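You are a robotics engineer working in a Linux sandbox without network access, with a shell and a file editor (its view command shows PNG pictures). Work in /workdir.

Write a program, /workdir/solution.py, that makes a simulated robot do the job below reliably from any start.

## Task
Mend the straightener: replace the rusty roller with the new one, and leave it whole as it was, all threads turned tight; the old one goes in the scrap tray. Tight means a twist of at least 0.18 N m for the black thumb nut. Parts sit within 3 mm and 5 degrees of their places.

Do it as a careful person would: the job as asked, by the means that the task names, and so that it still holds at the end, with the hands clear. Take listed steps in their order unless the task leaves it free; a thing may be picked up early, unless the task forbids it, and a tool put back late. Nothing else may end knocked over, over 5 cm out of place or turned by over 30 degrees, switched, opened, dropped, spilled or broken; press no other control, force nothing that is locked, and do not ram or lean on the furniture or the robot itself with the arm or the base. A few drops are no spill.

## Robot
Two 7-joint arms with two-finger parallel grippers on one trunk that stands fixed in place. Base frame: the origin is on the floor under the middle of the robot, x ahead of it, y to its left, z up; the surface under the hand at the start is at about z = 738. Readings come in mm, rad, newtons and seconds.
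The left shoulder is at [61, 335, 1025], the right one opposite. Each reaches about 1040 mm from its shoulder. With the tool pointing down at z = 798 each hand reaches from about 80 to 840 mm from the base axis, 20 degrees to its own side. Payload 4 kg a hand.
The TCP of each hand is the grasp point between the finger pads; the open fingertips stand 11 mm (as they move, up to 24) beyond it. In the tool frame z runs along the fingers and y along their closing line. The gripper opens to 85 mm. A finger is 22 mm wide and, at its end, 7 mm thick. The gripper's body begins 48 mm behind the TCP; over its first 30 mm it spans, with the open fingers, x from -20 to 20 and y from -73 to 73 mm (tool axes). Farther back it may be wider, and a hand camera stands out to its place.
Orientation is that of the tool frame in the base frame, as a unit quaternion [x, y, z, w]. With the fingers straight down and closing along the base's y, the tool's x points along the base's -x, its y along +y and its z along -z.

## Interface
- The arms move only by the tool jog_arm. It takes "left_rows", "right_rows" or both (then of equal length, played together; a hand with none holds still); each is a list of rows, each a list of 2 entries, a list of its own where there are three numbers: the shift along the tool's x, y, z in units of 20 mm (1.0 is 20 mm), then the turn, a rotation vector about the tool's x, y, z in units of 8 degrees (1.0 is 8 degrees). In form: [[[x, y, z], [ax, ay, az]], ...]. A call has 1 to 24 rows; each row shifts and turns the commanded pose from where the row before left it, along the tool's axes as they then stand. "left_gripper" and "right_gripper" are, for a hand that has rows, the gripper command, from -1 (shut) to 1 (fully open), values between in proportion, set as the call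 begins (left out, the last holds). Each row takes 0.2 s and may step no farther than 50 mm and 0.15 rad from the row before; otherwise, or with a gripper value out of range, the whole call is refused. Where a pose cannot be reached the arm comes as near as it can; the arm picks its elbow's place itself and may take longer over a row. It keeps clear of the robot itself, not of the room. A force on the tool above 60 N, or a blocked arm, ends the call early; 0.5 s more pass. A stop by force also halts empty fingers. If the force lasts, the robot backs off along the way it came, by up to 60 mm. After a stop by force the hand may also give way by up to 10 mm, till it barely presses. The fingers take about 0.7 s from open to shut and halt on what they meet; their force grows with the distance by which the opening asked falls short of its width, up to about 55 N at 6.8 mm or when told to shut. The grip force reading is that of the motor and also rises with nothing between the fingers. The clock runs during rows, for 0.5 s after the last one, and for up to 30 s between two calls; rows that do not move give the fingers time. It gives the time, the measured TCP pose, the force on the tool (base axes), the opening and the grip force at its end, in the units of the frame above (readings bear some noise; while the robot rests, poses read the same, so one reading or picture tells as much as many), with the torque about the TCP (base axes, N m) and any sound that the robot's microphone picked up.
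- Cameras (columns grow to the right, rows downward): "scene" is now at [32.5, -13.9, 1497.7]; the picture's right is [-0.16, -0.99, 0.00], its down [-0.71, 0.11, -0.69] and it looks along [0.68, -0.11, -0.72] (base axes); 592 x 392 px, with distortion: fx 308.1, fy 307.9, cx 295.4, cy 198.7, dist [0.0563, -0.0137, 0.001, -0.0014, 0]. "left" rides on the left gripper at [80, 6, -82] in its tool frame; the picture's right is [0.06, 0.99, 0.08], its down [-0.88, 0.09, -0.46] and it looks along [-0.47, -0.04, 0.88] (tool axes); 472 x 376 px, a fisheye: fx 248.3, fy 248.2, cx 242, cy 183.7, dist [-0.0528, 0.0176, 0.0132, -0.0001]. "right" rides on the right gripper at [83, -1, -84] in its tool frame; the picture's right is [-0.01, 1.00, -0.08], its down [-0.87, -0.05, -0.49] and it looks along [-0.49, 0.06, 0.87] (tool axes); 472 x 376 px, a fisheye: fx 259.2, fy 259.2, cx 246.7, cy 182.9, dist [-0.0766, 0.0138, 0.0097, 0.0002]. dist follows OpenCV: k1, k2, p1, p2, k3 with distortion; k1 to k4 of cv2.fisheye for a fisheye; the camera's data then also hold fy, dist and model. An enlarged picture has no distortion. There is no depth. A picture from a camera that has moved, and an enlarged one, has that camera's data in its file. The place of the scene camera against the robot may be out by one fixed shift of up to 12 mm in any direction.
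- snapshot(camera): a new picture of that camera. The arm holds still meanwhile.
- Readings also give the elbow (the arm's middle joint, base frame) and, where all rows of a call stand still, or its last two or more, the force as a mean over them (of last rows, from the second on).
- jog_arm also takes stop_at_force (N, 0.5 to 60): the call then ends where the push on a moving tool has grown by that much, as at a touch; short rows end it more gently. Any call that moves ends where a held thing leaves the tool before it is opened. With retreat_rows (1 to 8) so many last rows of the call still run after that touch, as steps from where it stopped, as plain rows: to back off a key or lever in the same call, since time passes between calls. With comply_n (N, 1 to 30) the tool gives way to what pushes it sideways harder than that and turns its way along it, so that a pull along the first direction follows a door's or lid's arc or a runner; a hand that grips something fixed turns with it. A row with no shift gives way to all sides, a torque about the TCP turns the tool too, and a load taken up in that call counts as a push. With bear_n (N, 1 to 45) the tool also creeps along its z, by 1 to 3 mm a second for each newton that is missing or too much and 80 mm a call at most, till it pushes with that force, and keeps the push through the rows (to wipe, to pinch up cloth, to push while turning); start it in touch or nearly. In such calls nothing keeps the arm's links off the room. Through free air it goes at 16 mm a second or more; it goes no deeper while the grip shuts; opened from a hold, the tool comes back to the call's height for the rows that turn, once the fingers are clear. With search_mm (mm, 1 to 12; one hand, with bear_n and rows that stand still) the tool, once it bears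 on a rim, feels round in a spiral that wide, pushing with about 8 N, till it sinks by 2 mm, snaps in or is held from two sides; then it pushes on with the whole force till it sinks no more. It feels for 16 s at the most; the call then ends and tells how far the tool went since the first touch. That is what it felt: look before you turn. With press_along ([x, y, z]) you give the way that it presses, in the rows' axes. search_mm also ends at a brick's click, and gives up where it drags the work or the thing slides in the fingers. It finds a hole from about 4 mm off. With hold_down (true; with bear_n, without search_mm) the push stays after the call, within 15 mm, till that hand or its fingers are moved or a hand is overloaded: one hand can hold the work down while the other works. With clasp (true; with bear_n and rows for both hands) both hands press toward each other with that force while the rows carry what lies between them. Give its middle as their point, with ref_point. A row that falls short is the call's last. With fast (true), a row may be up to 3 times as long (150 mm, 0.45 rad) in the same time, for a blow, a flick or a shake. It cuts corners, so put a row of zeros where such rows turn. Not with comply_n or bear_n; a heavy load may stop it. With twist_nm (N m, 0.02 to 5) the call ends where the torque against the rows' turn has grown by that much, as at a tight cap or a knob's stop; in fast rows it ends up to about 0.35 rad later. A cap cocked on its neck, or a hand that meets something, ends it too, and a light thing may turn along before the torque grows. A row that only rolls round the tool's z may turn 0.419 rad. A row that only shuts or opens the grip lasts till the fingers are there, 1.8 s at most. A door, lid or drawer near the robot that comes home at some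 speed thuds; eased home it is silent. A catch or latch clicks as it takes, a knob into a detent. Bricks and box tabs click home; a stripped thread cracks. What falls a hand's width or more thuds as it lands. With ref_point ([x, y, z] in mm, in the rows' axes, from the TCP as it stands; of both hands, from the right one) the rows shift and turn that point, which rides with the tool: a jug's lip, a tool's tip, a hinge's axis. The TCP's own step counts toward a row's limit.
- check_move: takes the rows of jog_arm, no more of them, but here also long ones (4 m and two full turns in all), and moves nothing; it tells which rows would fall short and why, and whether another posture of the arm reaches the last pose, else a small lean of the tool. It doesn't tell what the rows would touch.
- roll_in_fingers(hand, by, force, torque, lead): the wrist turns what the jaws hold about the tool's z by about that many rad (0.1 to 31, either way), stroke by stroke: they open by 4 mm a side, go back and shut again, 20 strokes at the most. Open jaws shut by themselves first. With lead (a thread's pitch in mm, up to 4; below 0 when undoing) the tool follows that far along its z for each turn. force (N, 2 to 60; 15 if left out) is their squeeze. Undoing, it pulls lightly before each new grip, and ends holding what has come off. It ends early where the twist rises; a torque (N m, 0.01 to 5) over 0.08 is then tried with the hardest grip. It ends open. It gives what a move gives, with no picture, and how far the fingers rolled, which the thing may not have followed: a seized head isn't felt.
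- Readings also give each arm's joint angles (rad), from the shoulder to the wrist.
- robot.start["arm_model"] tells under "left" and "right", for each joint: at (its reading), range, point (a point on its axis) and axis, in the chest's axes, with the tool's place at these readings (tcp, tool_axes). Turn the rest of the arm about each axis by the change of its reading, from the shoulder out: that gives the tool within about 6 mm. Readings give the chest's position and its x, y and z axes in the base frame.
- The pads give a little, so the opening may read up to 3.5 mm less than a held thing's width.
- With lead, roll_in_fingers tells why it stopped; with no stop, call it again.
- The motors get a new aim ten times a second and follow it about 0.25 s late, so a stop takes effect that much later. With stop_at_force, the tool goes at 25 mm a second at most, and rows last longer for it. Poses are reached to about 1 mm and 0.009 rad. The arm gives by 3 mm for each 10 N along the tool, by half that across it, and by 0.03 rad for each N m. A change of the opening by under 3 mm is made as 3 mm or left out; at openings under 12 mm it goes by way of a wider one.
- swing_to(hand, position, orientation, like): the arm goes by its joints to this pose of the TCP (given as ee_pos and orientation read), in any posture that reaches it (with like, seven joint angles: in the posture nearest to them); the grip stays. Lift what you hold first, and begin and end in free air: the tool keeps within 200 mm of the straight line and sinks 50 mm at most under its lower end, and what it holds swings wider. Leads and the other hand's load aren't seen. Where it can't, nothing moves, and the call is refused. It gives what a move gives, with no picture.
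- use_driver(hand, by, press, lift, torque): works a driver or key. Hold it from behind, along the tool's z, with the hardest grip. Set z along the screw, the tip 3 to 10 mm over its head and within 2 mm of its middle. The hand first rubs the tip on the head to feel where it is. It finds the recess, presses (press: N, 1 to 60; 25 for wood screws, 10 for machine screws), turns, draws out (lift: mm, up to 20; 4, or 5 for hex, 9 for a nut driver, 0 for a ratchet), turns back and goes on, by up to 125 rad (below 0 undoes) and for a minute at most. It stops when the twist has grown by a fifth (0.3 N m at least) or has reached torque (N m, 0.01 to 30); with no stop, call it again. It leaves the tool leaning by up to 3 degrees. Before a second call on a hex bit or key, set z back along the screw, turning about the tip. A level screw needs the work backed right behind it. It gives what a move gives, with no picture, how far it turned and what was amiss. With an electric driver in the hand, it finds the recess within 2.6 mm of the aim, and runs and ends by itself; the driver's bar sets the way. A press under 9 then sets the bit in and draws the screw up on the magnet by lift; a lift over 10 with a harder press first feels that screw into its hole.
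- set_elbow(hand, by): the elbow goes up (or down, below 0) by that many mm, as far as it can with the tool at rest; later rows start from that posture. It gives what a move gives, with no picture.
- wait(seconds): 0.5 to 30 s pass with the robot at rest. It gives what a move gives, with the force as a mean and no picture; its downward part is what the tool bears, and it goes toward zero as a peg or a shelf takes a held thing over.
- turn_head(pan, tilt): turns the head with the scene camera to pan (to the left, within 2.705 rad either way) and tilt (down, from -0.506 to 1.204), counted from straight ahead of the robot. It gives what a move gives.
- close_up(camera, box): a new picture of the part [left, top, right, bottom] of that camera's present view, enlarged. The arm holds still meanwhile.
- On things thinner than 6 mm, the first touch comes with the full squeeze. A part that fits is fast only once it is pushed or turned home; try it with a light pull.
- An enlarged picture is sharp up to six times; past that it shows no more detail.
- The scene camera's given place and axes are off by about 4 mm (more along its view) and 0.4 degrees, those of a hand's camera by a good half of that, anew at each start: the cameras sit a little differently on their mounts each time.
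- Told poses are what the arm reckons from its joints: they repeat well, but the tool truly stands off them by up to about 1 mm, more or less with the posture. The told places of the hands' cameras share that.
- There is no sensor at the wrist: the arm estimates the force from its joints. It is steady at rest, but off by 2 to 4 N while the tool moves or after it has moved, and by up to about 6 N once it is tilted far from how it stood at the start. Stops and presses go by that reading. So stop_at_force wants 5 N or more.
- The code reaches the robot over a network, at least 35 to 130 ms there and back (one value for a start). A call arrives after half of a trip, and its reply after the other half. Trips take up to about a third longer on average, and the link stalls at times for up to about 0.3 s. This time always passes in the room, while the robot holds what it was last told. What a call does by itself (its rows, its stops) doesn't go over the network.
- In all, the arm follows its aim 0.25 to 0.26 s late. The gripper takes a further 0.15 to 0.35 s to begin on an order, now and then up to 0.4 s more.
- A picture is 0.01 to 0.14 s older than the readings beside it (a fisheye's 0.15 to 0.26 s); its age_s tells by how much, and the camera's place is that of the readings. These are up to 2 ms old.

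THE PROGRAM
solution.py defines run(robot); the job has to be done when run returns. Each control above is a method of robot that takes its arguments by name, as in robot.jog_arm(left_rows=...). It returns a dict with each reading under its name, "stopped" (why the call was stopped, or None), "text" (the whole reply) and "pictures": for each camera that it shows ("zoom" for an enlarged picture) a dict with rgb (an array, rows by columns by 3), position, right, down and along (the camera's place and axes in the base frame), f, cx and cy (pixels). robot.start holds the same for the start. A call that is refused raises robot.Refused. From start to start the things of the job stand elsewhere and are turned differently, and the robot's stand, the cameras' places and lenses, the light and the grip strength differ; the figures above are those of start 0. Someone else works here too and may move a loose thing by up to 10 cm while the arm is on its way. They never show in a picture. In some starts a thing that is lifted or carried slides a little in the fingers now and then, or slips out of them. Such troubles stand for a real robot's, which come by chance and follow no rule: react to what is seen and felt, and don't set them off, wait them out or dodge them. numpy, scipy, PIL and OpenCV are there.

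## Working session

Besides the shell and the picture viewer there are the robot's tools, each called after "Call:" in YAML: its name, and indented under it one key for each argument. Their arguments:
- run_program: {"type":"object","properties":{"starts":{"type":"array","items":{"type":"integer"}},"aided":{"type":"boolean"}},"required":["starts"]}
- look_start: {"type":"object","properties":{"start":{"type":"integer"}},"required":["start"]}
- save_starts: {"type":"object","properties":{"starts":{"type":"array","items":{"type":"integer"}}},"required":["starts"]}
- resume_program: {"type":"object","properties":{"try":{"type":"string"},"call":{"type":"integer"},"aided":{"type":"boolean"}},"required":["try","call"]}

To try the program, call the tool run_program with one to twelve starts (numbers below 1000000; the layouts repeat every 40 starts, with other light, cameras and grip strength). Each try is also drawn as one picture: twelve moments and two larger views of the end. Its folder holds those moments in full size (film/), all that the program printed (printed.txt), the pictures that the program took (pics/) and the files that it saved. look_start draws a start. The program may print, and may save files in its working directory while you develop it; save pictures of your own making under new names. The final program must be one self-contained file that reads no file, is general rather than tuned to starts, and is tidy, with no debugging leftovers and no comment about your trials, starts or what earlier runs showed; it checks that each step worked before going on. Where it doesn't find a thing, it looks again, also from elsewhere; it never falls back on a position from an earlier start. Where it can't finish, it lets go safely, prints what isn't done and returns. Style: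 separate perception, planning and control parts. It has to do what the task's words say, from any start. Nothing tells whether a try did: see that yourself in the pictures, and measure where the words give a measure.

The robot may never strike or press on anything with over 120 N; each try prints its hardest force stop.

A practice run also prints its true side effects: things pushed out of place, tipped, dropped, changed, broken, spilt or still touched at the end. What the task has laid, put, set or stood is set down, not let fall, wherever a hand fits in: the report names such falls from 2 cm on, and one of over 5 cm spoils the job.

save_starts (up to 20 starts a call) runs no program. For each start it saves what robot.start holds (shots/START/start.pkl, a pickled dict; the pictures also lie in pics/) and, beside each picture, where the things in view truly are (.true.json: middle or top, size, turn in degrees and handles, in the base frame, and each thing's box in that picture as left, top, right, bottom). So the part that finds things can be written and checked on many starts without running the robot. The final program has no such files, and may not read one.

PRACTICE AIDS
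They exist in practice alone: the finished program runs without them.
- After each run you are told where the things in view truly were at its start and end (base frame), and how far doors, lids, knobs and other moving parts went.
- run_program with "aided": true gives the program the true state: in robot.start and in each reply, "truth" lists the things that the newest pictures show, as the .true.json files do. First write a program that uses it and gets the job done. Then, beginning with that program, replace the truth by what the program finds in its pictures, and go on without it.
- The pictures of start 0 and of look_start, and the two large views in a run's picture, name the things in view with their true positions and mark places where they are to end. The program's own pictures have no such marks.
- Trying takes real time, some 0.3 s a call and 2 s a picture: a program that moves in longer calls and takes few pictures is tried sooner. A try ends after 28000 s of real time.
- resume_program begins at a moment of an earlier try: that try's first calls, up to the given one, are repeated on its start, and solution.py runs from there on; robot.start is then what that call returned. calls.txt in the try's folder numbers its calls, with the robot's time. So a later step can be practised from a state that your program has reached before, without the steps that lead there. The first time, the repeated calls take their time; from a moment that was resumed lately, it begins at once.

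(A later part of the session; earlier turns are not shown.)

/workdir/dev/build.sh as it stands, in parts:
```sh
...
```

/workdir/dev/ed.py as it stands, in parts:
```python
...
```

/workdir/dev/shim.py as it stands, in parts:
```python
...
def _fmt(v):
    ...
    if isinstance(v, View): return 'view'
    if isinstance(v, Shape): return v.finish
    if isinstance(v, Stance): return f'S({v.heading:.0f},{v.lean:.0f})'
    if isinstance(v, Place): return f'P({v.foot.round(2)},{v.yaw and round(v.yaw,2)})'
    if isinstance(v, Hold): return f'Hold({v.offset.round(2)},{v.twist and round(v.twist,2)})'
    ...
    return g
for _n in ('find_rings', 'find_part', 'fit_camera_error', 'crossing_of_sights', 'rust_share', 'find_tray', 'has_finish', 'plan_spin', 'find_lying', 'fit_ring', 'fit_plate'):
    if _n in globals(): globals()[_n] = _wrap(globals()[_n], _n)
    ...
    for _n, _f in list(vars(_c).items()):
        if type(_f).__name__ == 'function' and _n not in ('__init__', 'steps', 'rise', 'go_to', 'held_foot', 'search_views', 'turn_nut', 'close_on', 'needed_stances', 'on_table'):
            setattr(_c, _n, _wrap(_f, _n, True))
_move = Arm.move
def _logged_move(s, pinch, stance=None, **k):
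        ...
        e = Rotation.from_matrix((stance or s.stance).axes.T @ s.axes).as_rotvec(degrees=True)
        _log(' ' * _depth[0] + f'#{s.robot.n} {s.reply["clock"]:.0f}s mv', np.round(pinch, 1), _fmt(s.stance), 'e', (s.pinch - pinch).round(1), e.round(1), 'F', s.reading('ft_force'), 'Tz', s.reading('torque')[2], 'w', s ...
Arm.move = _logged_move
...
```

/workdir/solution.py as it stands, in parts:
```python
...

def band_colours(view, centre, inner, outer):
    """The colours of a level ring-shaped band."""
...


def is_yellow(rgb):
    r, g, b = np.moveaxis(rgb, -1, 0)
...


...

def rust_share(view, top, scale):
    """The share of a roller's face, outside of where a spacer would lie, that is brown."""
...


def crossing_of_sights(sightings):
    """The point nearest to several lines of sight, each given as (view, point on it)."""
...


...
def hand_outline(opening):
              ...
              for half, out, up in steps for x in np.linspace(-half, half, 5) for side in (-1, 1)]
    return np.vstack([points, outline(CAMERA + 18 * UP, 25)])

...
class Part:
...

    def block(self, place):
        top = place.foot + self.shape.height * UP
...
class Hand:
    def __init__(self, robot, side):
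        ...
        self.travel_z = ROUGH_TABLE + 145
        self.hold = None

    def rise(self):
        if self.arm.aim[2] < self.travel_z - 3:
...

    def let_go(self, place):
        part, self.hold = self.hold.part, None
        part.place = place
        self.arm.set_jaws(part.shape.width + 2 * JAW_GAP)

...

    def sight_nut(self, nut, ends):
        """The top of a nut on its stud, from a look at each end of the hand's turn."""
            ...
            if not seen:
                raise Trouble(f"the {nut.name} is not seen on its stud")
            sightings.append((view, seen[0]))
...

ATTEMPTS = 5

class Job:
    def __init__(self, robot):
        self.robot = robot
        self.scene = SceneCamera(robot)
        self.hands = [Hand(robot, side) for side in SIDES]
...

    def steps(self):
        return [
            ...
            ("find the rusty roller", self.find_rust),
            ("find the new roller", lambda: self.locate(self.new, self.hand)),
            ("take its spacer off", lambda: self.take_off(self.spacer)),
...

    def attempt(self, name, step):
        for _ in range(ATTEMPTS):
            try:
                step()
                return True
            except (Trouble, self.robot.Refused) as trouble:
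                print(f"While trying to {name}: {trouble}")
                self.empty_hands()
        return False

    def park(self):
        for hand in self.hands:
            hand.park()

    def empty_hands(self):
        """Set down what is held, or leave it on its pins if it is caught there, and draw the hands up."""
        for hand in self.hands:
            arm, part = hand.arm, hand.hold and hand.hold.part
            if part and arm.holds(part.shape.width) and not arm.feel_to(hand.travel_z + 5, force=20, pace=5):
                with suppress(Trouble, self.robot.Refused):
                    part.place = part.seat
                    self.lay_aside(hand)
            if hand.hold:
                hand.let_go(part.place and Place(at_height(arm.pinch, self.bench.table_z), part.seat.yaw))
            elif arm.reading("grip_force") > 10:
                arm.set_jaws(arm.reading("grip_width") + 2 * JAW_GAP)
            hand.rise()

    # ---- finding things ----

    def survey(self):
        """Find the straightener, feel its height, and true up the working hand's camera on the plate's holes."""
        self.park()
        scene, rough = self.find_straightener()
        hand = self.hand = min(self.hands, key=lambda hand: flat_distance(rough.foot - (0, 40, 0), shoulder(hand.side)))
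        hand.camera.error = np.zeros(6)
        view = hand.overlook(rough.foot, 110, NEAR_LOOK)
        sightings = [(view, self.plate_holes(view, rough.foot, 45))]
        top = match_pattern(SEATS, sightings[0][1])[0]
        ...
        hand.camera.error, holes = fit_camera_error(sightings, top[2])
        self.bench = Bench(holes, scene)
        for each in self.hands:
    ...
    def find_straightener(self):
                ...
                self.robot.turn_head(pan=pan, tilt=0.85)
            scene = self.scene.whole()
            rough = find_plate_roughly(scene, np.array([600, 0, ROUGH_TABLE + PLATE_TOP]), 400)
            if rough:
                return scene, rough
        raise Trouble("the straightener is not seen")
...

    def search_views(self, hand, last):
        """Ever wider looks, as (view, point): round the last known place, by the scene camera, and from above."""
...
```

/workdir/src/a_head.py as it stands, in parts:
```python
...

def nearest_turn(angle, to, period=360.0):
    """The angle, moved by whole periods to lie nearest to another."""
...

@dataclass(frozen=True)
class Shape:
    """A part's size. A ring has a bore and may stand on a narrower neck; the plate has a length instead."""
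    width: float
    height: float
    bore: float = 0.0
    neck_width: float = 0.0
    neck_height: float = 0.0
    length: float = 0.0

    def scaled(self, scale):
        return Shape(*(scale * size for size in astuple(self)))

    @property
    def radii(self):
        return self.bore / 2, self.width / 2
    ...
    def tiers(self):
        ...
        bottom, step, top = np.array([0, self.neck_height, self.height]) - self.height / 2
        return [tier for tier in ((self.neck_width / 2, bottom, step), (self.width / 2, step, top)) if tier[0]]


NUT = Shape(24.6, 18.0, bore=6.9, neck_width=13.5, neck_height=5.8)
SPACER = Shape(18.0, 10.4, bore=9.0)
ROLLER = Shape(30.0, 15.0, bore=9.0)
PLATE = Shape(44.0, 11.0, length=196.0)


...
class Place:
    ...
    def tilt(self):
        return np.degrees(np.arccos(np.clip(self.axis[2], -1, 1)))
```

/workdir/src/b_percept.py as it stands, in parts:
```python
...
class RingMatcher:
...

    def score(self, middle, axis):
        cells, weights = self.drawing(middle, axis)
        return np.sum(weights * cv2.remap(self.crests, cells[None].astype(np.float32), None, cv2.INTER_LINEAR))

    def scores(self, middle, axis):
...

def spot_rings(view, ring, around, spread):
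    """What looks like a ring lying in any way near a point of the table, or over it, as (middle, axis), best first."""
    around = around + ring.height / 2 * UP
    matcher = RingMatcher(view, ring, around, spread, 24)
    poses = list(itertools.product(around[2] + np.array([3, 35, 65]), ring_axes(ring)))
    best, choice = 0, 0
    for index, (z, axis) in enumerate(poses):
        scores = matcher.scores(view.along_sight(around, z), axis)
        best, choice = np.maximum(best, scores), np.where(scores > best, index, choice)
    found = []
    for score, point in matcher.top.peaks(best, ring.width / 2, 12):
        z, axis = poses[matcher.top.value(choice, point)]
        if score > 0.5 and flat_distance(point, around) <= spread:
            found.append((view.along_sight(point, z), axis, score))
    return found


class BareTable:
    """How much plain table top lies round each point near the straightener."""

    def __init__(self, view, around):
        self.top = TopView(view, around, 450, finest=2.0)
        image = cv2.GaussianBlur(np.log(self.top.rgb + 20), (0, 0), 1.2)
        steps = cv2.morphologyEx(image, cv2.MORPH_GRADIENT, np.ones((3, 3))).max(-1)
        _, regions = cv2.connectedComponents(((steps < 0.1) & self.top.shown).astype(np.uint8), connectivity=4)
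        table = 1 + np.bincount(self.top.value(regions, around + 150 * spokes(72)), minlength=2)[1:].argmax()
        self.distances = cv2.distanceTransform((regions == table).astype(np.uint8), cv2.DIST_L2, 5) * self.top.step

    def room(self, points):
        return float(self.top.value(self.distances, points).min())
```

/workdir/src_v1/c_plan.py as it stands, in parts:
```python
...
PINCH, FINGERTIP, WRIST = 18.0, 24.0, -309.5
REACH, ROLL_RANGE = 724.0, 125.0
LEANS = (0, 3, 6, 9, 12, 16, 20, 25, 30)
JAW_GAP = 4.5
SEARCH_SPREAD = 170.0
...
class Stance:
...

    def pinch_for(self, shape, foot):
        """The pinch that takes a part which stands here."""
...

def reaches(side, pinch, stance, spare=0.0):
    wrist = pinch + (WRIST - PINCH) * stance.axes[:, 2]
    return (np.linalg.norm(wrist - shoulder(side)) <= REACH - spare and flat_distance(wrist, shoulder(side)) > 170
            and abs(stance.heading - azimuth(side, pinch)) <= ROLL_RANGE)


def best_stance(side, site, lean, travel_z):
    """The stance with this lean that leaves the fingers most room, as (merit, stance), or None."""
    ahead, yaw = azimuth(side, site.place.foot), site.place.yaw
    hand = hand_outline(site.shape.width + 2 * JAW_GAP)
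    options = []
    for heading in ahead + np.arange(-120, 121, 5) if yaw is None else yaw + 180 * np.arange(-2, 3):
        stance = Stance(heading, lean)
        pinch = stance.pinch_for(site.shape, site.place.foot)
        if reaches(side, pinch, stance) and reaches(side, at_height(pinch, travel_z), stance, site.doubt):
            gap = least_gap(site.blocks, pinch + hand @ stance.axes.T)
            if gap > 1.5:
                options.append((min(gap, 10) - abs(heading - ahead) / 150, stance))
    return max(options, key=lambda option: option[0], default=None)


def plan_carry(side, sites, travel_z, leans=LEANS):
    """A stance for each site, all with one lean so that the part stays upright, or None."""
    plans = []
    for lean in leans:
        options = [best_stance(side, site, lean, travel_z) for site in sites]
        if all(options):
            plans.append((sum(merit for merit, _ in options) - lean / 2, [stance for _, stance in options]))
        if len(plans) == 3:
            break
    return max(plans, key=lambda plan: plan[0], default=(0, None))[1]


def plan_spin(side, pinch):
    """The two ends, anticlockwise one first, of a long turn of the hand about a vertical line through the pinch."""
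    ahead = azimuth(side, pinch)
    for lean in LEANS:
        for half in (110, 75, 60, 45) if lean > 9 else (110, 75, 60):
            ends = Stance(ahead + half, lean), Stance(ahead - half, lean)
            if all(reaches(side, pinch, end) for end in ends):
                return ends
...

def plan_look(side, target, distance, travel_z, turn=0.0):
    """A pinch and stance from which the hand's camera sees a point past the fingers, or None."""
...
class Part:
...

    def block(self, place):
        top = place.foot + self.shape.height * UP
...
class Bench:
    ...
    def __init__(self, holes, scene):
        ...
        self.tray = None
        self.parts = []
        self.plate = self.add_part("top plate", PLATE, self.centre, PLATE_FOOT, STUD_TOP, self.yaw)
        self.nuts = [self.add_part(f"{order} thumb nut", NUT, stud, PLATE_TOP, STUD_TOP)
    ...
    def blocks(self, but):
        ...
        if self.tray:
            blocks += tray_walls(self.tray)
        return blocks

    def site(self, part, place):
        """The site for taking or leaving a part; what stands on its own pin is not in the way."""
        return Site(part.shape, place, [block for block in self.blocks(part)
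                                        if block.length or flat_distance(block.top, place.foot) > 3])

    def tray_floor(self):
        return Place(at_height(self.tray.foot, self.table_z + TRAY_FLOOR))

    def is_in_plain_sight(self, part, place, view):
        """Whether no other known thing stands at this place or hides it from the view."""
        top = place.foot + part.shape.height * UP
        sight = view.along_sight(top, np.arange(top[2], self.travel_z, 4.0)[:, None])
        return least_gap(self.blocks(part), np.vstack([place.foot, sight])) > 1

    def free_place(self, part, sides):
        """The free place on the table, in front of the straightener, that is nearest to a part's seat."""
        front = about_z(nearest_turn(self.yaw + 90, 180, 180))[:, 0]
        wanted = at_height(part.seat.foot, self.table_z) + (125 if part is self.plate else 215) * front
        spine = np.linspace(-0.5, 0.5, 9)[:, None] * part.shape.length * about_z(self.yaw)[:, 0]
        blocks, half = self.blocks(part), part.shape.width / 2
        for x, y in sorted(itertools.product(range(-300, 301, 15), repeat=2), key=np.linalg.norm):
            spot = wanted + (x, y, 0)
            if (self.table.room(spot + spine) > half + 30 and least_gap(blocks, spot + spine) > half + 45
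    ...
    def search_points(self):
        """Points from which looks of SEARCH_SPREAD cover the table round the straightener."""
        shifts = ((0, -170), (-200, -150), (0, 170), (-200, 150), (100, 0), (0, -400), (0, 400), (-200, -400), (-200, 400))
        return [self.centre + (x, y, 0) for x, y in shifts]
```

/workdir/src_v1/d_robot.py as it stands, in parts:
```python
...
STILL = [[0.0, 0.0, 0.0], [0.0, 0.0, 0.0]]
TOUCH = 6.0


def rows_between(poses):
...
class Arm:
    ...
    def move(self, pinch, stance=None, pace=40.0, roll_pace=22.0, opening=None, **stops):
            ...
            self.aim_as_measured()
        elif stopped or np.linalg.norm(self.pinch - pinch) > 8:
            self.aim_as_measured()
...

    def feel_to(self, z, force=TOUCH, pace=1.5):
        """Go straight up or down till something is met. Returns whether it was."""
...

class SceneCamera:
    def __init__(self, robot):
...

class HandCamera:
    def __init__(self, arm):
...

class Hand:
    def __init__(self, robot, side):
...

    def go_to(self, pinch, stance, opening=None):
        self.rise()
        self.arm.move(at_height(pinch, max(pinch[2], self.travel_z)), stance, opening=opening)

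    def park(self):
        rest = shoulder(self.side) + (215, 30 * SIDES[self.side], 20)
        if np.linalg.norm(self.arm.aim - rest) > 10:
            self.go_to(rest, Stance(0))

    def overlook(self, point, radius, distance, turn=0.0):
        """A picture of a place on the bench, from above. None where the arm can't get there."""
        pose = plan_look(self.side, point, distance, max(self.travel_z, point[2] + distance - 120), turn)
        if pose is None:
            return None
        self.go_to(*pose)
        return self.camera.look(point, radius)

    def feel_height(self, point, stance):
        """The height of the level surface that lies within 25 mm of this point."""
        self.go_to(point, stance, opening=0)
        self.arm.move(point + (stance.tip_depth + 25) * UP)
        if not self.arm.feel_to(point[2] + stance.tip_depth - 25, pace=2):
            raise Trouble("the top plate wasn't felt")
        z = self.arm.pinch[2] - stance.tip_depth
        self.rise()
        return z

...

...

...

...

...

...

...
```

```bash
cd /workdir && dev/py - <<'E'
from ed import Ed
a=Ed('a')
a.rep('''if tier[0]]

''','''if tier[0]]

    def sag(self, axis):
        """How far the lowest point lies under the foot when the part's own axis points this way."""
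        sine = np.hypot(*axis[:2])
        return max(radius * sine - (z + self.height / 2) * axis[2] for radius, *ends in self.tiers for z in ends)

''')
a.rep('''        return np.degrees(np.arccos(np.clip(self.axis[2], -1, 1)))
''','''        return angle_between(self.axis, UP)
''')
a.rep('''def nearest_turn(''','''def angle_between(a, b):
    return np.degrees(np.arccos(np.clip(unit(a) @ unit(b), -1, 1)))


def nearest_turn(''')
b=Ed('b')
b.rep(" * KG","")
b.rep('''    def score(self, middle, axis):
        cells, weights = self.drawing(middle, axis)
        return np.sum(weights * cv2.remap(self.crests, cells[None].astype(np.float32), None, cv2.INTER_LINEAR))
''','''    def matches(self, cells, weights):
        return np.sum(weights * cv2.remap(self.crests, cells[None].astype(np.float32), None, cv2.INTER_LINEAR)[0], -1)

    def score(self, middle, axis):
        return self.matches(*self.drawing(middle, axis)).sum()

    def wholeness(self, middle, axis):
        """How well the worse half of a ring's eight sectors matches."""
        cells, weights = self.drawing(middle, axis)
        sectors = (np.angle((cells - cells.mean(0)) @ (1, 1j), deg=True) // 45).astype(int) % 8
        found, sought = (np.bincount(sectors, values) for values in (self.matches(cells, weights), np.hypot(*weights.T)))
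        return np.sort(found / sought)[:4].mean()
''')
b.cut("KG = 1","class BareTable",'''def spot_rings(view, ring, around, spread):
    """The middles of what may be rings, lying in any way on the table or over it near a point, best first."""
    around = around + ring.height / 2 * UP
    matcher = RingMatcher(view, ring, around, spread, 24)
    poses = list(itertools.product(around[2] + np.array([3, 35, 65]), ring_axes(ring)))
    best, choice = 0, 0
    for index, (z, axis) in enumerate(poses):
        scores = matcher.scores(view.along_sight(around, z), axis)
        best, choice = np.maximum(best, scores), np.where(scores > best, index, choice)
    return [view.along_sight(point, poses[matcher.top.value(choice, point)][0])
            for score, point in matcher.top.peaks(best, ring.width / 2, 20) if score > 0.66]


def fit_ring(views, ring, near, table_z):
    """The middle and axis of a ring that lies in any way within 20 mm of a vertical line, or None."""
    shifts, guesses = np.arange(-20, 20.1, ring.width / 24), []
    for z in table_z + np.arange(10, 100, 25):
        centre = at_height(near, z)
        matchers = [RingMatcher(view, ring, centre, 25, 28) for view in views]
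        middles = centre + np.array(list(itertools.product(shifts, shifts, range(-12, 13, 3))))
        seen_at = [view.along_sight(middles, z) for view in views]
        for axis in ring_axes(ring):
            scores = sum(m.top.value(m.scores(centre, axis), points) for m, points in zip(matchers, seen_at))
            guesses.append((scores.max(), middles[scores.argmax()], axis))
    for cells, most in ((28, 10), (56, 4)):
        guesses.sort(key=lambda guess: -guess[0])
        guesses = [refine_ring(views, ring, middle, axis, cells) for _, middle, axis in guesses[:most]]
    _, middle, axis = max(guesses, key=lambda guess: guess[0])
    wholeness = np.mean([RingMatcher(view, ring, middle, 0, 40).wholeness(middle, axis) for view in views])
    return (middle, axis) if wholeness > 0.5 else None


def refine_ring(views, ring, middle, axis, cells):
    """The best score, middle and axis near a guess."""
    matchers = [RingMatcher(view, ring, middle, 0, cells) for view in views]
    corners = np.concatenate([middle, ring.width / 3 * axis]) + np.eye(7, 6) * (1, 1, 3, 1, 1, 1) * ring.width / cells
    fit = minimize(lambda x: -sum(matcher.score(x[:3], unit(x[3:])) for matcher in matchers), corners[-1],
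                   method="Nelder-Mead", options={"initial_simplex": corners, "xatol": 0.1, "fatol": 0.002})
    return -fit.fun, fit.x[:3], unit(fit.x[3:])


def fit_plate(views, plate, near):
    """The middle, yaw and axis of a plate that lies roughly level near a point, or None."""
    seen = [find_plate_holes(view, near, 35, plate.length / PLATE.length) for view in views]
    if any(holes is None for holes in seen):
        return None
    holes = np.array([crossing_of_sights(list(zip(views, points))) for points in zip(*seen)])
    normal = np.linalg.svd(holes - holes.mean(0))[2][2]
    top, yaw, _ = match_pattern(SEATS, holes)
    return top - plate.height / 2 * UP, yaw, normal


def spot_part(view, shape, around, spread):
    """Points near which a part of this shape may lie, seen in a wide look at a point of the table."""
    if shape.bore:
        return spot_rings(view, shape, around, spread)
    rough = find_plate_roughly(view, around + 40 * UP, spread)
    return [rough.foot] if rough else []


def fit_part(views, shape, near, table_z):
    """The place of a part that lies in any way near a point, from two views, or None."""
    fit = fit_ring(views, shape, near, table_z) if shape.bore else fit_plate(views, shape, near)
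    if fit is None:
        return None
    middle, *yaw, axis = fit
    if axis[2] < 0 and not shape.neck_width:
        axis = -axis
    if np.hypot(*axis[:2]) < (0.17 if shape.bore else 0.06):
        axis = np.sign(axis[2]) * UP
    foot = middle - shape.height / 2 * axis
    if abs(foot[2] - shape.sag(axis) - table_z) < 6:
        foot[2] = table_z + shape.sag(axis)
    return Place(foot, *yaw, axis=axis)


''')
c=Ed('c')
c.rep('''REACH, ROLL_RANGE = 724.0, 125.0
LEANS = (0, 3, 6, 9, 12, 16, 20, 25, 30)
''','''UPPER_ARM, FOREARM, REACH, ROLL_RANGE = 421.0, 314.0, 724.0, 125.0
LEANS = (0, 3, 6, 9, 12, 16, 20, 25, 30)
LEAN_BACK, LEAN_FORTH = -35, 60
''')
c.cut('    def pinch_for(','@dataclass(frozen=True)\nclass Block','''    def pinch_for(self, shape, place):
        """The pinch that takes a part which lies here."""
        if place.tilt == 0:
            return place.foot + (self.tip_depth + max(2.0, shape.height - 12)) * UP
        waist = place.foot + (shape.height + shape.neck_height) / 2 * place.axis
        return at_height(waist, max(waist[2], place.foot[2] - shape.sag(place.axis) + self.tip_depth + 2))


''')
c.cut('def reaches(','def plan_spin','''def reaches(side, pinch, stance, spare=0.0):
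    """Whether an arm, with its elbow up, gets to this pose well within the ranges of its joints."""
    _, closing, fingers = stance.axes.T
    wrist = pinch + (WRIST - PINCH) * fingers - shoulder(side)
    span, hinge = np.linalg.norm(wrist), np.cross(UP, wrist)
    if not (280 < span <= REACH - spare and np.linalg.norm(hinge) > 170
            and abs(stance.heading - azimuth(side, pinch)) <= ROLL_RANGE):
        return False
    droop = np.arccos((span**2 + FOREARM**2 - UPPER_ARM**2) / (2 * span * FOREARM))
    forearm = Rotation.from_rotvec(droop * unit(hinge)).apply(wrist)
    bend = np.cross(forearm, fingers)
    return (15 < angle_between(forearm, fingers) < 112 and angle_between(bend, hinge) < 90
            and angle_between(bend, -closing) < 150)


def best_stance(side, site, wish, travel_z):
    """The stance that leaves the fingers most room, as (merit, stance), or None. The wish may leave the heading open."""
    ahead = azimuth(side, site.place.foot)
    hand = hand_outline(site.shape.width + 2 * JAW_GAP)
    options = []
    for heading in ahead + np.arange(-120, 121, 5) if wish.heading is None else [nearest_turn(wish.heading, ahead)]:
        stance = replace(wish, heading=heading)
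        pinch = stance.pinch_for(site.shape, site.place)
        if reaches(side, pinch, stance) and reaches(side, at_height(pinch, travel_z), stance, site.doubt):
            gap = least_gap(site.blocks, pinch + hand @ stance.axes.T)
            if gap > 1.5:
                options.append((min(gap, 10) - abs(heading - ahead) / 150 - abs(stance.lean) / 4, stance))
    return max(options, key=lambda option: option[0], default=None)


def plan_carry(side, sites, grips, travel_z):
    """A stance for each site, or None: the best of the first few grips that work. A grip is a wish for each site."""
    options = ([best_stance(side, site, wish, travel_z) for site, wish in zip(sites, grip)] for grip in grips)
    plans = itertools.islice(filter(all, options), 3)
    best = max(plans, key=lambda plan: sum(merit for merit, _ in plan), default=None)
    return best and [stance for _, stance in best]


def level_grips(places, leans):
    """The grips that keep a part upright from place to place, and a plate turned as the places say."""
    twists = (None,) if places[0].yaw is None else (0, 180)
    return [[Stance(None if twist is None else place.yaw - twist, lean) for place in places]
            for lean in leans for twist in twists]


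def righting_grips(place, spot, share):
    """The grips that bring a part to a spot and take away this share of its tilt, or as much as a hand can."""
    grips = []
    if place.yaw is not None:
        headings = place.yaw + np.array([0, 180])
    else:
        headings = bearing(place.axis) + np.arange(0, 360, 180 if 0 < place.tilt < 180 else 15)
    for heading in headings:
        tilt = np.degrees(np.arctan2(place.axis @ about_z(heading)[:, 0], place.axis[2]))
        turn = share * np.clip(tilt, LEAN_BACK - LEAN_FORTH, LEAN_FORTH - LEAN_BACK)
        for lean, end in itertools.product(range(LEAN_BACK, LEAN_FORTH + 1, 5), (0, 180)):
            if LEAN_BACK <= lean + turn <= LEAN_FORTH:
                grips.append([Stance(heading, lean), Stance(end + (90 if spot.yaw is None else spot.yaw), lean + turn)])
    return sorted(grips, key=lambda grip: abs(grip[0].lean))


''')
c.cut('def plan_look(','    def block(self','''def plan_look(side, target, distance, travel_z, turn=0.0, shifts=(0,)):
    """Poses, side by side, from which the hand's camera sees a point past the fingers. Empty if out of reach."""
    for lean in (0, 10, 20, 30, 40):
        stance = Stance(azimuth(side, target) + turn, lean)
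        sight = stance.axes @ FREE_SIGHT
        pinch = target - stance.axes @ CAMERA - distance * sight
        pinch = pinch + sight * max(travel_z - pinch[2], target[2] + distance - 120 - pinch[2], 0) / sight[2]
        poses = [(pinch + shift * stance.axes[:, 1], stance) for shift in shifts]
        if all(reaches(side, *pose) for pose in poses):
            return poses
    return []


@dataclass(eq=False)
class Part:
    """A part with its seat and, while it is off it, the place where it was last known. A lost one has left that."""
    name: str
    shape: Shape
    seat: Place
    post_top: float
    place: Place = None
    lost: bool = False

''')
c.cut('    def site(self','    def free_place','''    def site(self, part, place):
        """The site for taking or leaving a part; what stands on its own pin is not in the way."""
        blocks = [block for block in self.blocks(part) if block.length or flat_distance(block.top, place.foot) > 3]
        return Site(part.shape, place, blocks, doubt=20 if self.is_in_tray(place) else 0)

    def tray_floor(self):
        return Place(at_height(self.tray.foot, self.table_z + TRAY_FLOOR))

    def is_in_tray(self, place):
        x, y, z = (place.foot - self.tray.foot) @ about_z(self.tray.yaw)
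        return abs(x) < TRAY_LENGTH / 2 - 10 and abs(y) < TRAY_WIDTH / 2 - 10 and z < 0

    def is_on_table(self, place):
        return place.tilt == 0 and place.foot[2] == self.table_z

    def is_known_ring(self, view, point, but):
        """Whether the line of sight to a point meets a known round thing, other than a part and its pin."""
        return any(flat_distance(view.along_sight(point, block.top[2] - 5), block.top) < 8
                   for block in self.blocks(but)
                   if not block.length + block.width and flat_distance(block.top, but.seat.foot) > 3)

''')
c.rep('''        self.parts = []
''','''        self.parts, self.clutter = [], []
''')
c.rep('''            blocks += tray_walls(self.tray)
        return blocks''','''            blocks += tray_walls(self.tray)
        return blocks + self.clutter''')
c.cut('''        shifts = ((0, -170)''',None,'''        shifts = [(0, -170), (-200, -150), (0, 170), (-200, 150), (100, 0)]
        shifts += [(x, side * y) for y in (400, 650) for side in (-1, 1) for x in (0, -200)]
        return [self.centre + (x, y, 0) for x, y in shifts]


''')
d=Ed('d')
d.rep('''        elif stopped or np.linalg.norm(self.pinch - pinch) > 8:''','''        elif stopped or np.linalg.norm(self.pinch - pinch) > 8 or abs(self.axes - last.axes).max() > 0.1:''')
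d.rep('''    def feel_to(self''','''    def raise_elbow(self):
        """Bring a parked arm into the posture that the plans count on."""
        if abs(self.reading("joint angles") - PARKED_JOINTS).max() > 0.35:
            self.reply = self.robot.swing_to(hand=self.side, position=self.reading("ee_pos").tolist(),
                                             orientation=self.reading("orientation").tolist(), like=PARKED_JOINTS)
            self.aim_as_measured()

    def feel_to(self''')
d.rep('''TOUCH = 6.0
''','''TOUCH = 6.0
PARKED_JOINTS = [-0.14, -0.22, 0.0, 1.99, 0.0, 1.37, 0.14]
''')
d.cut('class SceneCamera','class HandCamera','')
d.cut('@dataclass\nclass Hold','class Hand:','''@dataclass
class Hold:
    """A part in the fingers: its foot from the pinch and its axis, in tool axes, and its yaw from the heading."""
    part: Part
    offset: np.ndarray
    axis: np.ndarray
    twist: float = 0.0

    @property
    def lean(self):
        """The lean at which the part is most nearly upright."""
        return float(np.clip(np.degrees(np.arctan2(self.axis[0], -self.axis[2])), LEAN_BACK, LEAN_FORTH).round())


''')
d.cut('    def go_to(','    def feel_height','''    def go_to(self, pinch, stance, opening=None):
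        """Travel to a pose, or to above it. A hand that leans far is set straight for the way."""
        arm, goal = self.arm, at_height(pinch, max(pinch[2], self.travel_z))
        self.rise()
        if not -10 < arm.stance.lean < 42:
            arm.move(arm.aim, Stance(arm.stance.heading))
        if not -10 < stance.lean < 42:
            arm.move(goal, Stance(stance.heading))
        arm.move(goal, stance, opening=opening)

    def park(self):
        rest = shoulder(self.side) + (215, 30 * SIDES[self.side], 20)
        if np.linalg.norm(self.arm.aim - rest) > 10:
            self.go_to(rest, Stance(0))
            with suppress(self.arm.robot.Refused):
                self.arm.raise_elbow()

    def overlook(self, point, radius, distance, turn=0.0, shifts=(0,)):
        """Views of a place on the bench, from above. There are none where the arm can't get there."""
        views = []
        for pinch, stance in plan_look(self.side, point, distance, self.travel_z, turn, shifts):
            if distance == FAR_LOOK and self.arm.aim[2] < pinch[2] - 60:
                self.climb(pinch[2])
            self.go_to(pinch, stance)
            views.append(self.camera.look(point, radius))
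        return views

''')
d.rep('''            if distance == FAR_LOOK and self.arm.aim[2] < pinch[2] - 60:
                self.climb(pinch[2])
''','')
d.rep('''    def reach_round(self, shape, foot, stance):''','''    def reach_round(self, shape, place, stance):''')
d.rep("stance.pinch_for(shape, foot)","stance.pinch_for(shape, place)")
d.cut('    def take(self','    def carry_over','''    def take(self, part, place, stance, measure=True):
        """Grip a part and lift it clear, off its pins if it is on its seat."""
        pinch = stance.pinch_for(part.shape, place)
        self.go_to(pinch, stance, opening=part.shape.width + 2 * JAW_GAP)
        self.reach_round(part.shape, place, stance)
        self.close_on(part)
        self.lift(part, replace(place, foot=place.foot + at_height(self.arm.pinch - pinch, 0)), measure)

    def lift(self, part, place, measure):
        arm = self.arm
        self.hold = Hold(part, (place.foot - arm.pinch) @ arm.axes, place.axis @ arm.stance.axes)
        if measure:
            self.hold = self.seen_hold()
        if part.place is None:
            if measure:
                part.seat = replace(part.seat, foot=at_height(self.held_foot(), place.foot[2]))
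            if arm.feel_to(arm.aim[2] + part.post_top + 4 - place.foot[2], force=25, pace=4):
                raise Trouble(f"the {part.name} does not come off")
        self.rise()

''')
d.cut('    def let_go(','    def find_post','''    def let_go(self, place, lost=False):
        part, self.hold = self.hold.part, None
        part.place, part.lost = place, lost
        self.arm.set_jaws(part.shape.width + 2 * JAW_GAP)
        self.rise()

    def set_down(self, place, stance):
        """Lower the held part onto a level surface and leave it there. Returns False if something is in the way."""
        arm, pinch = self.arm, self.carry_over(place, stance)
        sag = self.hold.part.shape.sag(stance.axes @ self.hold.axis)
        rest = at_height(pinch, max(pinch[2] + sag, place.foot[2] + stance.tip_depth))
        arm.move(rest + 36 * UP)
        if arm.move(rest + 8 * UP, pace=4, stop_at_force=TOUCH + 2):
            return False
        if not arm.feel_to(rest[2] - 10):
            raise Trouble("no surface was felt")
        self.let_go(place)
        return True

''')
d.rep('''        self.let_go(None)
        self.rise()
''','''        self.let_go(None)
''')
d.rep("self.reach_round(nut.shape, nut.seat.foot, ends[1])","self.reach_round(nut.shape, nut.seat, ends[1])")
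d.rep("self.lift(nut, arm.pinch - drop, measure=False)","self.lift(nut, Place(arm.pinch - drop), measure=False)")
d.rep("pinch_for(nut.shape, nut.seat.foot)","pinch_for(nut.shape, nut.seat)")
E
```

```text
(no output)
```

```bash
cd /workdir && dev/py - <<'E'
from ed import Ed
c=Ed('c')
c.cut('def righting_grips','def plan_spin','''def righting_grips(place, spot, share):
    """The grips that bring a part to a spot and take away this share of its tilt, or of as much as a hand can."""
    if place.yaw is None and place.tilt in (0, 180):
        tilts = {None: place.tilt}
    else:
        ahead = bearing(place.axis) if place.yaw is None else place.yaw
        tilt = np.degrees(np.arctan2(place.axis @ about_z(ahead)[:, 0], place.axis[2]))
        tilts = {ahead: tilt, ahead + 180: -tilt}
    sideways = (90 if spot.yaw is None else spot.yaw) + np.array([0, 180])
    grips = []
    for lean, heading, last in itertools.product(sorted(range(LEAN_BACK, LEAN_FORTH + 1, 5), key=abs), tilts, sideways):
        turn = share * np.clip(tilts[heading], LEAN_BACK - LEAN_FORTH, LEAN_FORTH - LEAN_BACK)
        if LEAN_BACK <= lean + turn <= LEAN_FORTH:
            grips.append([Stance(heading, lean), Stance(last, lean + turn)])
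    return grips


''')
c.rep('''    return np.vstack([points, outline(CAMERA + 18 * UP, 25)])''','''    return np.vstack([points, outline(-95 * UP, 40), outline(CAMERA + 18 * UP, 25)])''')
c.cut('    def is_known_ring','    def free_place','''    def is_known_ring(self, view, point, but):
        """Whether the line of sight to a point meets a known round thing other than a part and its pin."""
        feet = [(part.place or part.seat).foot for part in self.parts if part.shape.bore and part is not but]
        if self.plate.place:
            feet += [self.above(post, SPACER_FOOT) for post in self.pins + self.studs]
        return any(flat_distance(view.along_sight(point, foot[2] + 5), foot) < 8
                   for foot in feet if flat_distance(foot, but.seat.foot) > 3)

''')
c.rep('''    def block(self, place):''','''    def lose(self, near):
        self.place, self.lost = Place(near, self.seat.yaw), True

    def block(self, place):''')
d=Ed('d')
d.rep('''        self.hold = None

    def rise''','''        self.hold = self.other = None

    def rise''')
d.rep('''    def go_to(self, pinch, stance, opening=None):
        """Travel to a pose, or to above it. A hand that leans far is set straight for the way."""
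''','''    def go_to(self, pinch, stance, opening=None):
        self.other.park()
        self.travel(pinch, stance, opening)

    def travel(self, pinch, stance, opening=None):
        """Go to a pose, or to above it. A hand that leans far is set straight for the way."""
''')
d.rep("self.go_to(rest, Stance(0))","self.travel(rest, Stance(0))")
d.rep('''    def let_go(self, place, lost=False):
        part, self.hold = self.hold.part, None
        part.place, part.lost = place, lost
''','''    def let_go(self, place):
        part, self.hold = self.hold.part, None
        part.place = place
''')
d.rep('''        arm.move(rest + 36 * UP)
        if arm.move(rest + 8 * UP, pace=4, stop_at_force=TOUCH + 2):''','''        if arm.move(rest + 8 * UP, pace=5, stop_at_force=2 * TOUCH):''')
d.rep('''                raise Trouble(f"the {nut.name} is not seen on its stud")''','''                nut.lose(nut.seat.foot)
                raise Trouble(f"the {nut.name} is not seen on its stud")''')
e=Ed('e')
e.rep("ATTEMPTS = 5","ATTEMPTS = 7")
e.cut("        self.scene = SceneCamera","    def steps",'''        self.hands = left, right = [Hand(robot, side) for side in SIDES]
        left.other, right.other = right, left
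        self.scene = self.hand = self.bench = self.spacer = self.rusty = self.new = None

''')
e.rep('lambda: self.locate(self.new, self.hand)','lambda: self.search(self.new)')
e.cut("    def attempt(","    # ---- finding",'''    def attempt(self, name, step):
        for count in range(ATTEMPTS):
            try:
                if count:
                    self.clear_hands()
                step()
                return True
            except (Trouble, self.robot.Refused) as trouble:
                print(f"While trying to {name}: {trouble}")
        return False

    def clear_hands(self):
        for hand in self.hands:
            if hand.hold:
                self.give_up_hold(hand)
            elif hand.arm.reading("grip_force") > 10:
                hand.arm.set_jaws(hand.arm.reading("grip_width") + 2 * JAW_GAP)
        for hand in sorted(self.hands, key=lambda hand: hand.arm.aim[2]):
            hand.park()

    def give_up_hold(self, hand):
        """Lay aside what is still in the fingers; if it is caught or finds no place, lower it where it is."""
        arm, part = hand.arm, hand.hold.part
        if arm.holds_anything() and not arm.feel_to(hand.travel_z + 5, force=20, pace=5):
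            with suppress(Trouble, self.robot.Refused):
                self.lay_aside(hand)
        if hand.hold:
            if arm.holds_anything():
                arm.feel_to(self.bench.table_z, pace=3)
            part.lose(at_height(arm.pinch, self.bench.table_z))
            hand.let_go(part.place)

    def hand_near(self, point, favour=100):
        """The working hand, unless the other's shoulder is nearer by more than this."""
        return min(self.hands, key=lambda hand: flat_distance(point, shoulder(hand.side)) - favour * (hand is self.hand))

''')
e.rep('''        self.park()
        scene, rough = self.find_straightener()
        hand = self.hand = min(self.hands, key=lambda hand: flat_distance(rough.foot - (0, 40, 0), shoulder(hand.side)))
        hand.camera.error = np.zeros(6)
        view = hand.overlook(rough.foot, 110, NEAR_LOOK)
''','''        self.clear_hands()
        rough = self.find_straightener()
        hand = self.hand = self.hand_near(rough.foot - (0, 40, 0), favour=0)
        hand.camera.error = np.zeros(6)
        view = next(iter(hand.overlook(rough.foot, 110, NEAR_LOOK)), None)
''')
e.rep("Bench(holes, scene)","Bench(holes, self.scene)")
e.rep('''            scene = self.scene.whole()
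            rough = find_plate_roughly(scene, np.array([600, 0, ROUGH_TABLE + PLATE_TOP]), 400)
            if rough:
                return scene, rough''','''            self.scene = View(self.robot.snapshot(camera="scene")["pictures"]["scene"])
            rough = find_plate_roughly(self.scene, np.array([600, 0, ROUGH_TABLE + PLATE_TOP]), 400)
            if rough:
                return rough''')
e.cut("    def search_views(",None,'''    def search_views(self, last, hand=None):
        """Wide looks from above, as (view, point of the table): at the last known place, then all round."""
        bench = self.bench
        for point in ([at_height(last.foot, bench.table_z)] if last else []) + bench.search_points():
            for view in (hand or self.hand_near(point)).overlook(point, SEARCH_SPREAD, FAR_LOOK):
                yield view, point

    def find_tray(self, hand=None):
        """Find the tray: the first time by the scene camera if it shows it, after that from this hand."""
        bench, last = self.bench, self.bench.tray
        views = hand.overlook(last.foot, 120, WIDE_LOOK) if last else [self.scene]
        first_looks = [(view, last.foot if last else bench.centre) for view in views]
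        for view, point in itertools.chain(first_looks, self.search_views(last, hand)):
            tray = find_tray(view, at_height(point, bench.table_z + TRAY_RIM), 450)
            if tray:
                bench.tray = tray
                return
        raise Trouble("the scrap tray is not seen")

    def may_be(self, part, view, middle):
        """Whether what shows here can be this part rather than one like it."""
        if part in (self.new, self.rusty) and (part is self.rusty) != (rust_share(view, middle, 6, 7.5) > 0.3):
            return False
        return not (part.shape.bore and self.bench.is_known_ring(view, middle, part))

    def search(self, part):
        """Find a loose part wherever and however it lies, and note its place."""
        shape = part.shape
        for view, point in self.search_views(part.place):
            guesses = [guess for guess in spot_part(view, shape, point, SEARCH_SPREAD) if self.may_be(part, view, guess)]
            for guess in guesses[:2]:
                pair = self.hand_near(guess).overlook(guess, 50 + shape.length / 3, FAR_LOOK, shifts=(-85, 85))
                place = pair and fit_part(pair, shape, guess, self.bench.table_z)
                if place and self.may_be(part, pair[0], place.foot + shape.height / 2 * place.axis):
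                    part.place, part.lost = place, False
                    return
        raise Trouble(f"the {part.name} is not seen")

    def locate(self, part, hand):
        """Bring the place of a part that was off its seat up to date."""
        seen = not part.lost and hand.inspect(part.shape, part.place, 15)
        if seen:
            part.place = seen
        elif part.lost and self.hand.inspect(part.shape, part.seat, 3):
            part.place, part.lost = None, False
        else:
            self.search(part)
            if self.bench.is_on_table(part.place):
                part.place = hand.inspect(part.shape, part.place, 15) or part.place

    def find_rust(self):
        bench, k = self.bench, self.bench.scale
        for turn in (0, 45, -45):
            for view in self.hand.overlook(bench.above(bench.centre, SPACER_FOOT), 85, NEAR_LOOK, turn):
                shares = [rust_share(view, bench.above(pin, SPACER_FOOT), 11 * k, 14 * k) for pin in bench.pins]
                if max(shares) > sorted(shares)[-2] + 0.3:
                    pin = bench.pins[np.argmax(shares)]
                    self.spacer = bench.add_part("spacer", SPACER, pin, SPACER_FOOT, PIN_TOP)
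                    self.rusty = bench.add_part("rusty roller", ROLLER, pin, ROLLER_FOOT, PIN_TOP)
                    self.new = bench.add_part("new roller", ROLLER, pin, ROLLER_FOOT, PIN_TOP)
                    return
        raise Trouble("no roller looks rusty")

    # ---- moving things ----

    def stances(self, hand, part, places, grips):
        return plan_carry(hand.side, [self.bench.site(part, place) for place in places], grips, self.bench.travel_z)

    def level_stances(self, hand, part, places, leans=LEANS):
        return self.stances(hand, part, places, level_grips(places, leans))

    def stance_at(self, hand, part, place, leans=LEANS):
        stances = self.level_stances(hand, part, [place], leans)
        if stances is None:
            raise Trouble(f"the fingers find no room for the {part.name}")
        return stances[0]

    def put_at(self, hand, spot, stance):
        if not hand.set_down(spot, stance):
            self.bench.clutter.append(Block(spot.foot + 20 * UP))
            raise Trouble("something is in the way on the table")

    def lay_aside(self, hand):
        part = hand.hold.part
        spot = self.bench.free_place(part, SIDES if part is self.rusty else [hand.side])
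        self.put_at(hand, spot, self.stance_at(hand, part, spot, [hand.hold.lean]))

    def stand_aside(self, part):
        """Move a part that lies badly to a free place, and turn it upright on the way as far as that can be done."""
        hand = self.hand_near(part.place.foot)
        spot = self.bench.free_place(part, SIDES)
        for share in (1, 0.7, 0):
            stances = self.stances(hand, part, [part.place, spot], righting_grips(part.place, spot, share))
            if stances:
                hand.take(part, part.place, stances[0], measure=False)
                self.put_at(hand, spot, stances[1])
                return
        raise Trouble(f"the fingers can't get at the {part.name}")

    def make_ready(self, part, hand, goals=(), leans=LEANS):
        """See that a loose part stands where a hand can take it to the goals. Returns the stances for that.

        Returns None for a part that is on its seat, or proves to be.
        """
        for _ in range(5):
            if part.place:
                self.locate(part, hand)
            if not part.place:
                return None
            stances = self.bench.is_on_table(part.place) and self.level_stances(hand, part, [part.place, *goals], leans)
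            if stances:
                return stances
            self.stand_aside(part)
        raise Trouble(f"the {part.name} does not stand up")

    def take_off(self, part):
        hand = self.hand
        if self.make_ready(part, hand):
            return
        if part in self.bench.nuts:
            hand.unscrew(part)
        else:
            hand.take(part, part.seat, self.stance_at(hand, part, part.seat))
        self.lay_aside(hand)

    def scrap(self):
        bench, part, hand = self.bench, self.rusty, self.hand
        if part.lost:
            self.locate(part, hand)
        if part.place and bench.is_in_tray(part.place):
            return
        stances = not part.place and self.level_stances(hand, part, [part.seat, bench.tray_floor()], LEANS[:5])
        if not stances:
            self.take_off(part)
            hand = self.hand_near(bench.tray.foot, favour=0)
            stances = self.make_ready(part, hand, [bench.tray_floor()])
        hand.take(part, part.place or part.seat, stances[0], measure=False)
        self.find_tray(hand)
        if not hand.set_down(bench.tray_floor(), self.stance_at(hand, part, bench.tray_floor(), [hand.hold.lean])):
            raise Trouble("something is in the way at the scrap tray")
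        self.find_tray(hand)
        if not bench.is_in_tray(part.place):
            part.lose(part.place.foot)
            raise Trouble("the scrap tray has moved")

    def put_on(self, part):
        hand = self.hand
        stances = self.make_ready(part, hand, [part.seat])
        if stances:
            hand.take(part, part.place, stances[0])
            hand.slip_on(stances[1])
        if not hand.inspect(part.shape, part.seat, 2.5):
            part.lose(part.seat.foot)
            raise Trouble(f"the {part.name} is not seen on its seat")

    def screw_on(self, nut):
        hand = self.hand
        ends = plan_spin(hand.side, at_height(nut.seat.foot, hand.travel_z))
        stances = self.make_ready(nut, hand, leans=[ends[0].lean])
        if stances:
            hand.take(nut, nut.place, stances[0])
            hand.start_nut(ends[0])
        else:
            top = hand.sight_nut(nut, ends[::-1])
            hand.reach_round(nut.shape, Place(top - nut.shape.height * UP), ends[0])
        twist = hand.screw_down(nut, ends)
        gap = hand.sight_nut(nut, ends)[2] - nut.shape.height - nut.seat.foot[2]
        if gap > 2.5:
            raise Trouble(f"the {nut.name} is tight {gap:.1f} mm above the plate")
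        print(f"The {nut.name} is down and tight with {twist:.2f} N m.")


def run(robot):
    job = Job(robot)
    steps = job.steps()
    while steps and job.attempt(*steps[0]):
        steps.pop(0)
    job.attempt("clear the hands", job.clear_hands)
    print("Not done: " + "; ".join(name for name, _ in steps) if steps else "The straightener is mended.")
''')
d.rep('''    def sight_nut(''','''    def start_nut(self, stance):
        """Press the held nut onto the start of its thread, where it stays by itself."""
        self.find_post(stance, depth=1.0)
        self.arm.feel_to(self.arm.aim[2] - 1, force=20)
        self.hold.part.place = self.hold = None

    def sight_nut(''')
b=Ed('b')
b.cut('def rust_share','def crossing_of','''def rust_share(view, centre, inner, outer):
    """The share of a level ring-shaped band that is brown."""
    return float(is_brown(view.colours(centre + np.linspace(inner, outer, 5)[:, None, None] * spokes(48))).mean())


''')
b.cut('def band_colours','def is_yellow')
s=Ed('/workdir/dev/shim.py')
s.rep("return v.finish","return 'plate' if v.length else 'nut' if v.neck_width else 'roller' if v.width/v.bore>3 else 'spacer'")
s.rep("{v.yaw and round(v.yaw,2)})'","{v.yaw and round(v.yaw,2)}' + (f',tilt {v.tilt:.0f} to {bearing(v.axis):.0f})' if v.tilt else ')')")
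s.rep("'has_finish', 'plan_spin', 'find_lying', 'fit_ring', 'fit_plate'","'plan_spin', 'fit_ring', 'fit_plate', 'fit_part'")
s.rep("'rust_share', ","")
s.rep("'needed_stances', 'on_table'","'travel', 'park', 'stances', 'stance_at', 'may_be', 'hand_near', 'overlook', 'put_at'")
s.rep("(s.reply['stopped'] or '')[15:75])","(s.reply['stopped'] or '')[15:75], s.reading('joint angles').round(1) if not k else '')")
s.rep("_move = Arm.move","RingMatcher.wholeness = _wrap(RingMatcher.wholeness, 'wholeness'); RingMatcher.__repr__ = lambda s: ''\n_move = Arm.move")
E
cat > dev/chaos.py <<'E'

# ---- development: provoke drops to practise the recovery ----
_rng = np.random.default_rng()
_dropped = {}
_travel = Hand.travel
def _chaos_travel(s, pinch, stance, opening=None):
    if s.hold and _dropped.get(s.hold.part.name, 0) < 1 and _rng.random() < 0.6 and abs(s.arm.stance.lean) < 25 and flat_distance(pinch, s.arm.aim) > 30:
        _dropped[s.hold.part.name] = 1
        t = _rng.uniform(0, 1); s.rise()
        s.arm.move(at_height(s.arm.aim + t * (pinch - s.arm.aim), s.arm.aim[2]), replace(s.arm.stance, lean=s.arm.stance.lean + _rng.uniform(0, 4 if s.hold.part.shape.length else 25)))
        print(f'CHAOS drop {s.hold.part.name} at {t:.2f}', s.arm.aim.round())
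        s.arm.set_jaws(s.hold.part.shape.width + 6); s.arm.set_jaws(0)
        raise Trouble('dropped')
    _travel(s, pinch, stance, opening)
Hand.travel = _chaos_travel
E
dev/build.sh dev/shim.py dev/chaos.py; python -m pyflakes solution.py 2>&1 | head
```

```text
1599 solution.py
python3.13: No module named pyflakes
```

```bash
cd /workdir && dev/py - <<'E'
from ed import Ed
d=Ed('d')
d.rep('''        return abs(self.reading("grip_width") + 1 - width) < 3.5
''','''        return abs(self.reading("grip_width") + 1 - width) < 3.5

    def holds_anything(self):
        self.set_jaws(0)
        return self.reading("grip_width") > 3
''')
d.rep('''    def feel_height(''','''    def inspect(self, shape, place, spread):
        """Where a near look shows an upright part within so many mm of a place, or None."""
        views = self.overlook(place.foot + shape.height * UP, 25 + spread + shape.length / 3, NEAR_LOOK)
        seen = [each for view in views for each in find_part(view, shape, place.foot, spread + 2)]
        return next((each for each in seen if flat_distance(each.foot, place.foot) < spread), None)

    def feel_height(''')
E
cat > dev/lint.py <<'E'
import ast,sys,builtins,re
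src=open(sys.argv[1] if len(sys.argv)>1 else '/workdir/solution.py').read(); t=ast.parse(src)
defs=set(dir(builtins)); loads=set(); attrs=set(); adefs=set()
for n in ast.walk(t):
    if isinstance(n,(ast.FunctionDef,ast.ClassDef)): defs.add(n.name); adefs.add(n.name)
    elif isinstance(n,ast.arg): defs.add(n.arg)
    elif isinstance(n,ast.alias): defs.add((n.asname or n.name).split('.')[0])
    elif isinstance(n,ast.ExceptHandler) and n.name: defs.add(n.name)
    elif isinstance(n,ast.Name): (loads if isinstance(n.ctx,ast.Load) else defs).add(n.id)
    elif isinstance(n,ast.Attribute):
        root=n
        while isinstance(root,ast.Attribute): root=root.value
        if not(isinstance(root,ast.Name) and root.id in('np','cv2','itertools','Rotation','copy')): (attrs if isinstance(n.ctx,ast.Load) else adefs).add(n.attr)
import numpy as np
print('undefined',loads-defs); print('unused',(defs|adefs)-loads-attrs-set(dir(builtins))-{'__init__','_'})
print('unknown attrs',attrs-adefs-defs-set(dir(np.ndarray))-set(dir(list))-set(dir(dict))-set(dir(str)))
print('long',[i+1 for i,l in enumerate(src.split('\n')) if len(l)>120])
E
dev/build.sh; python dev/lint.py
cat > /tmp/exp_n.py <<'E'

def _run(robot):
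    job = Job(robot); rng = np.random.default_rng()
    for s in job.steps()[:3]: job.attempt(*s)
    nut, hand = job.bench.nuts[0], job.hand
    def drop():
        st = job.make_ready(nut, hand)
        hand.take(nut, nut.place, st[0], measure=False)
        hand.go_to(hand.arm.aim, Stance(rng.uniform(-60, 100), rng.uniform(0, 25)))
        hand.arm.move(hand.arm.aim - rng.uniform(0, 60) * UP)
        hand.arm.set_jaws(32); hand.arm.set_jaws(0); print('CHAOS drop'); job.clear_hands()
    for i in range(4):
        job.attempt('drop', drop)
        try: job.make_ready(nut, hand); print('ready', hand.arm.reply['clock'])
        except Trouble as e:
            print('TROUBLE', e); job.clear_hands()
            if 'not seen' in str(e): break
ATTEMPTS = 2
E
dev/build.sh dev/shim.py /tmp/exp_n.py
```

```text
1524 solution.py
undefined set()
unused {'run'}
unknown attrs {'Refused', 'as_rotvec', 'swing_to', 'jog_arm', 'close_up', 'turn_head', 'as_matrix', 'snapshot', 'apply', 'fun', 'wait'}
long [459, 671, 1303, 1375]
1612 solution.py
```

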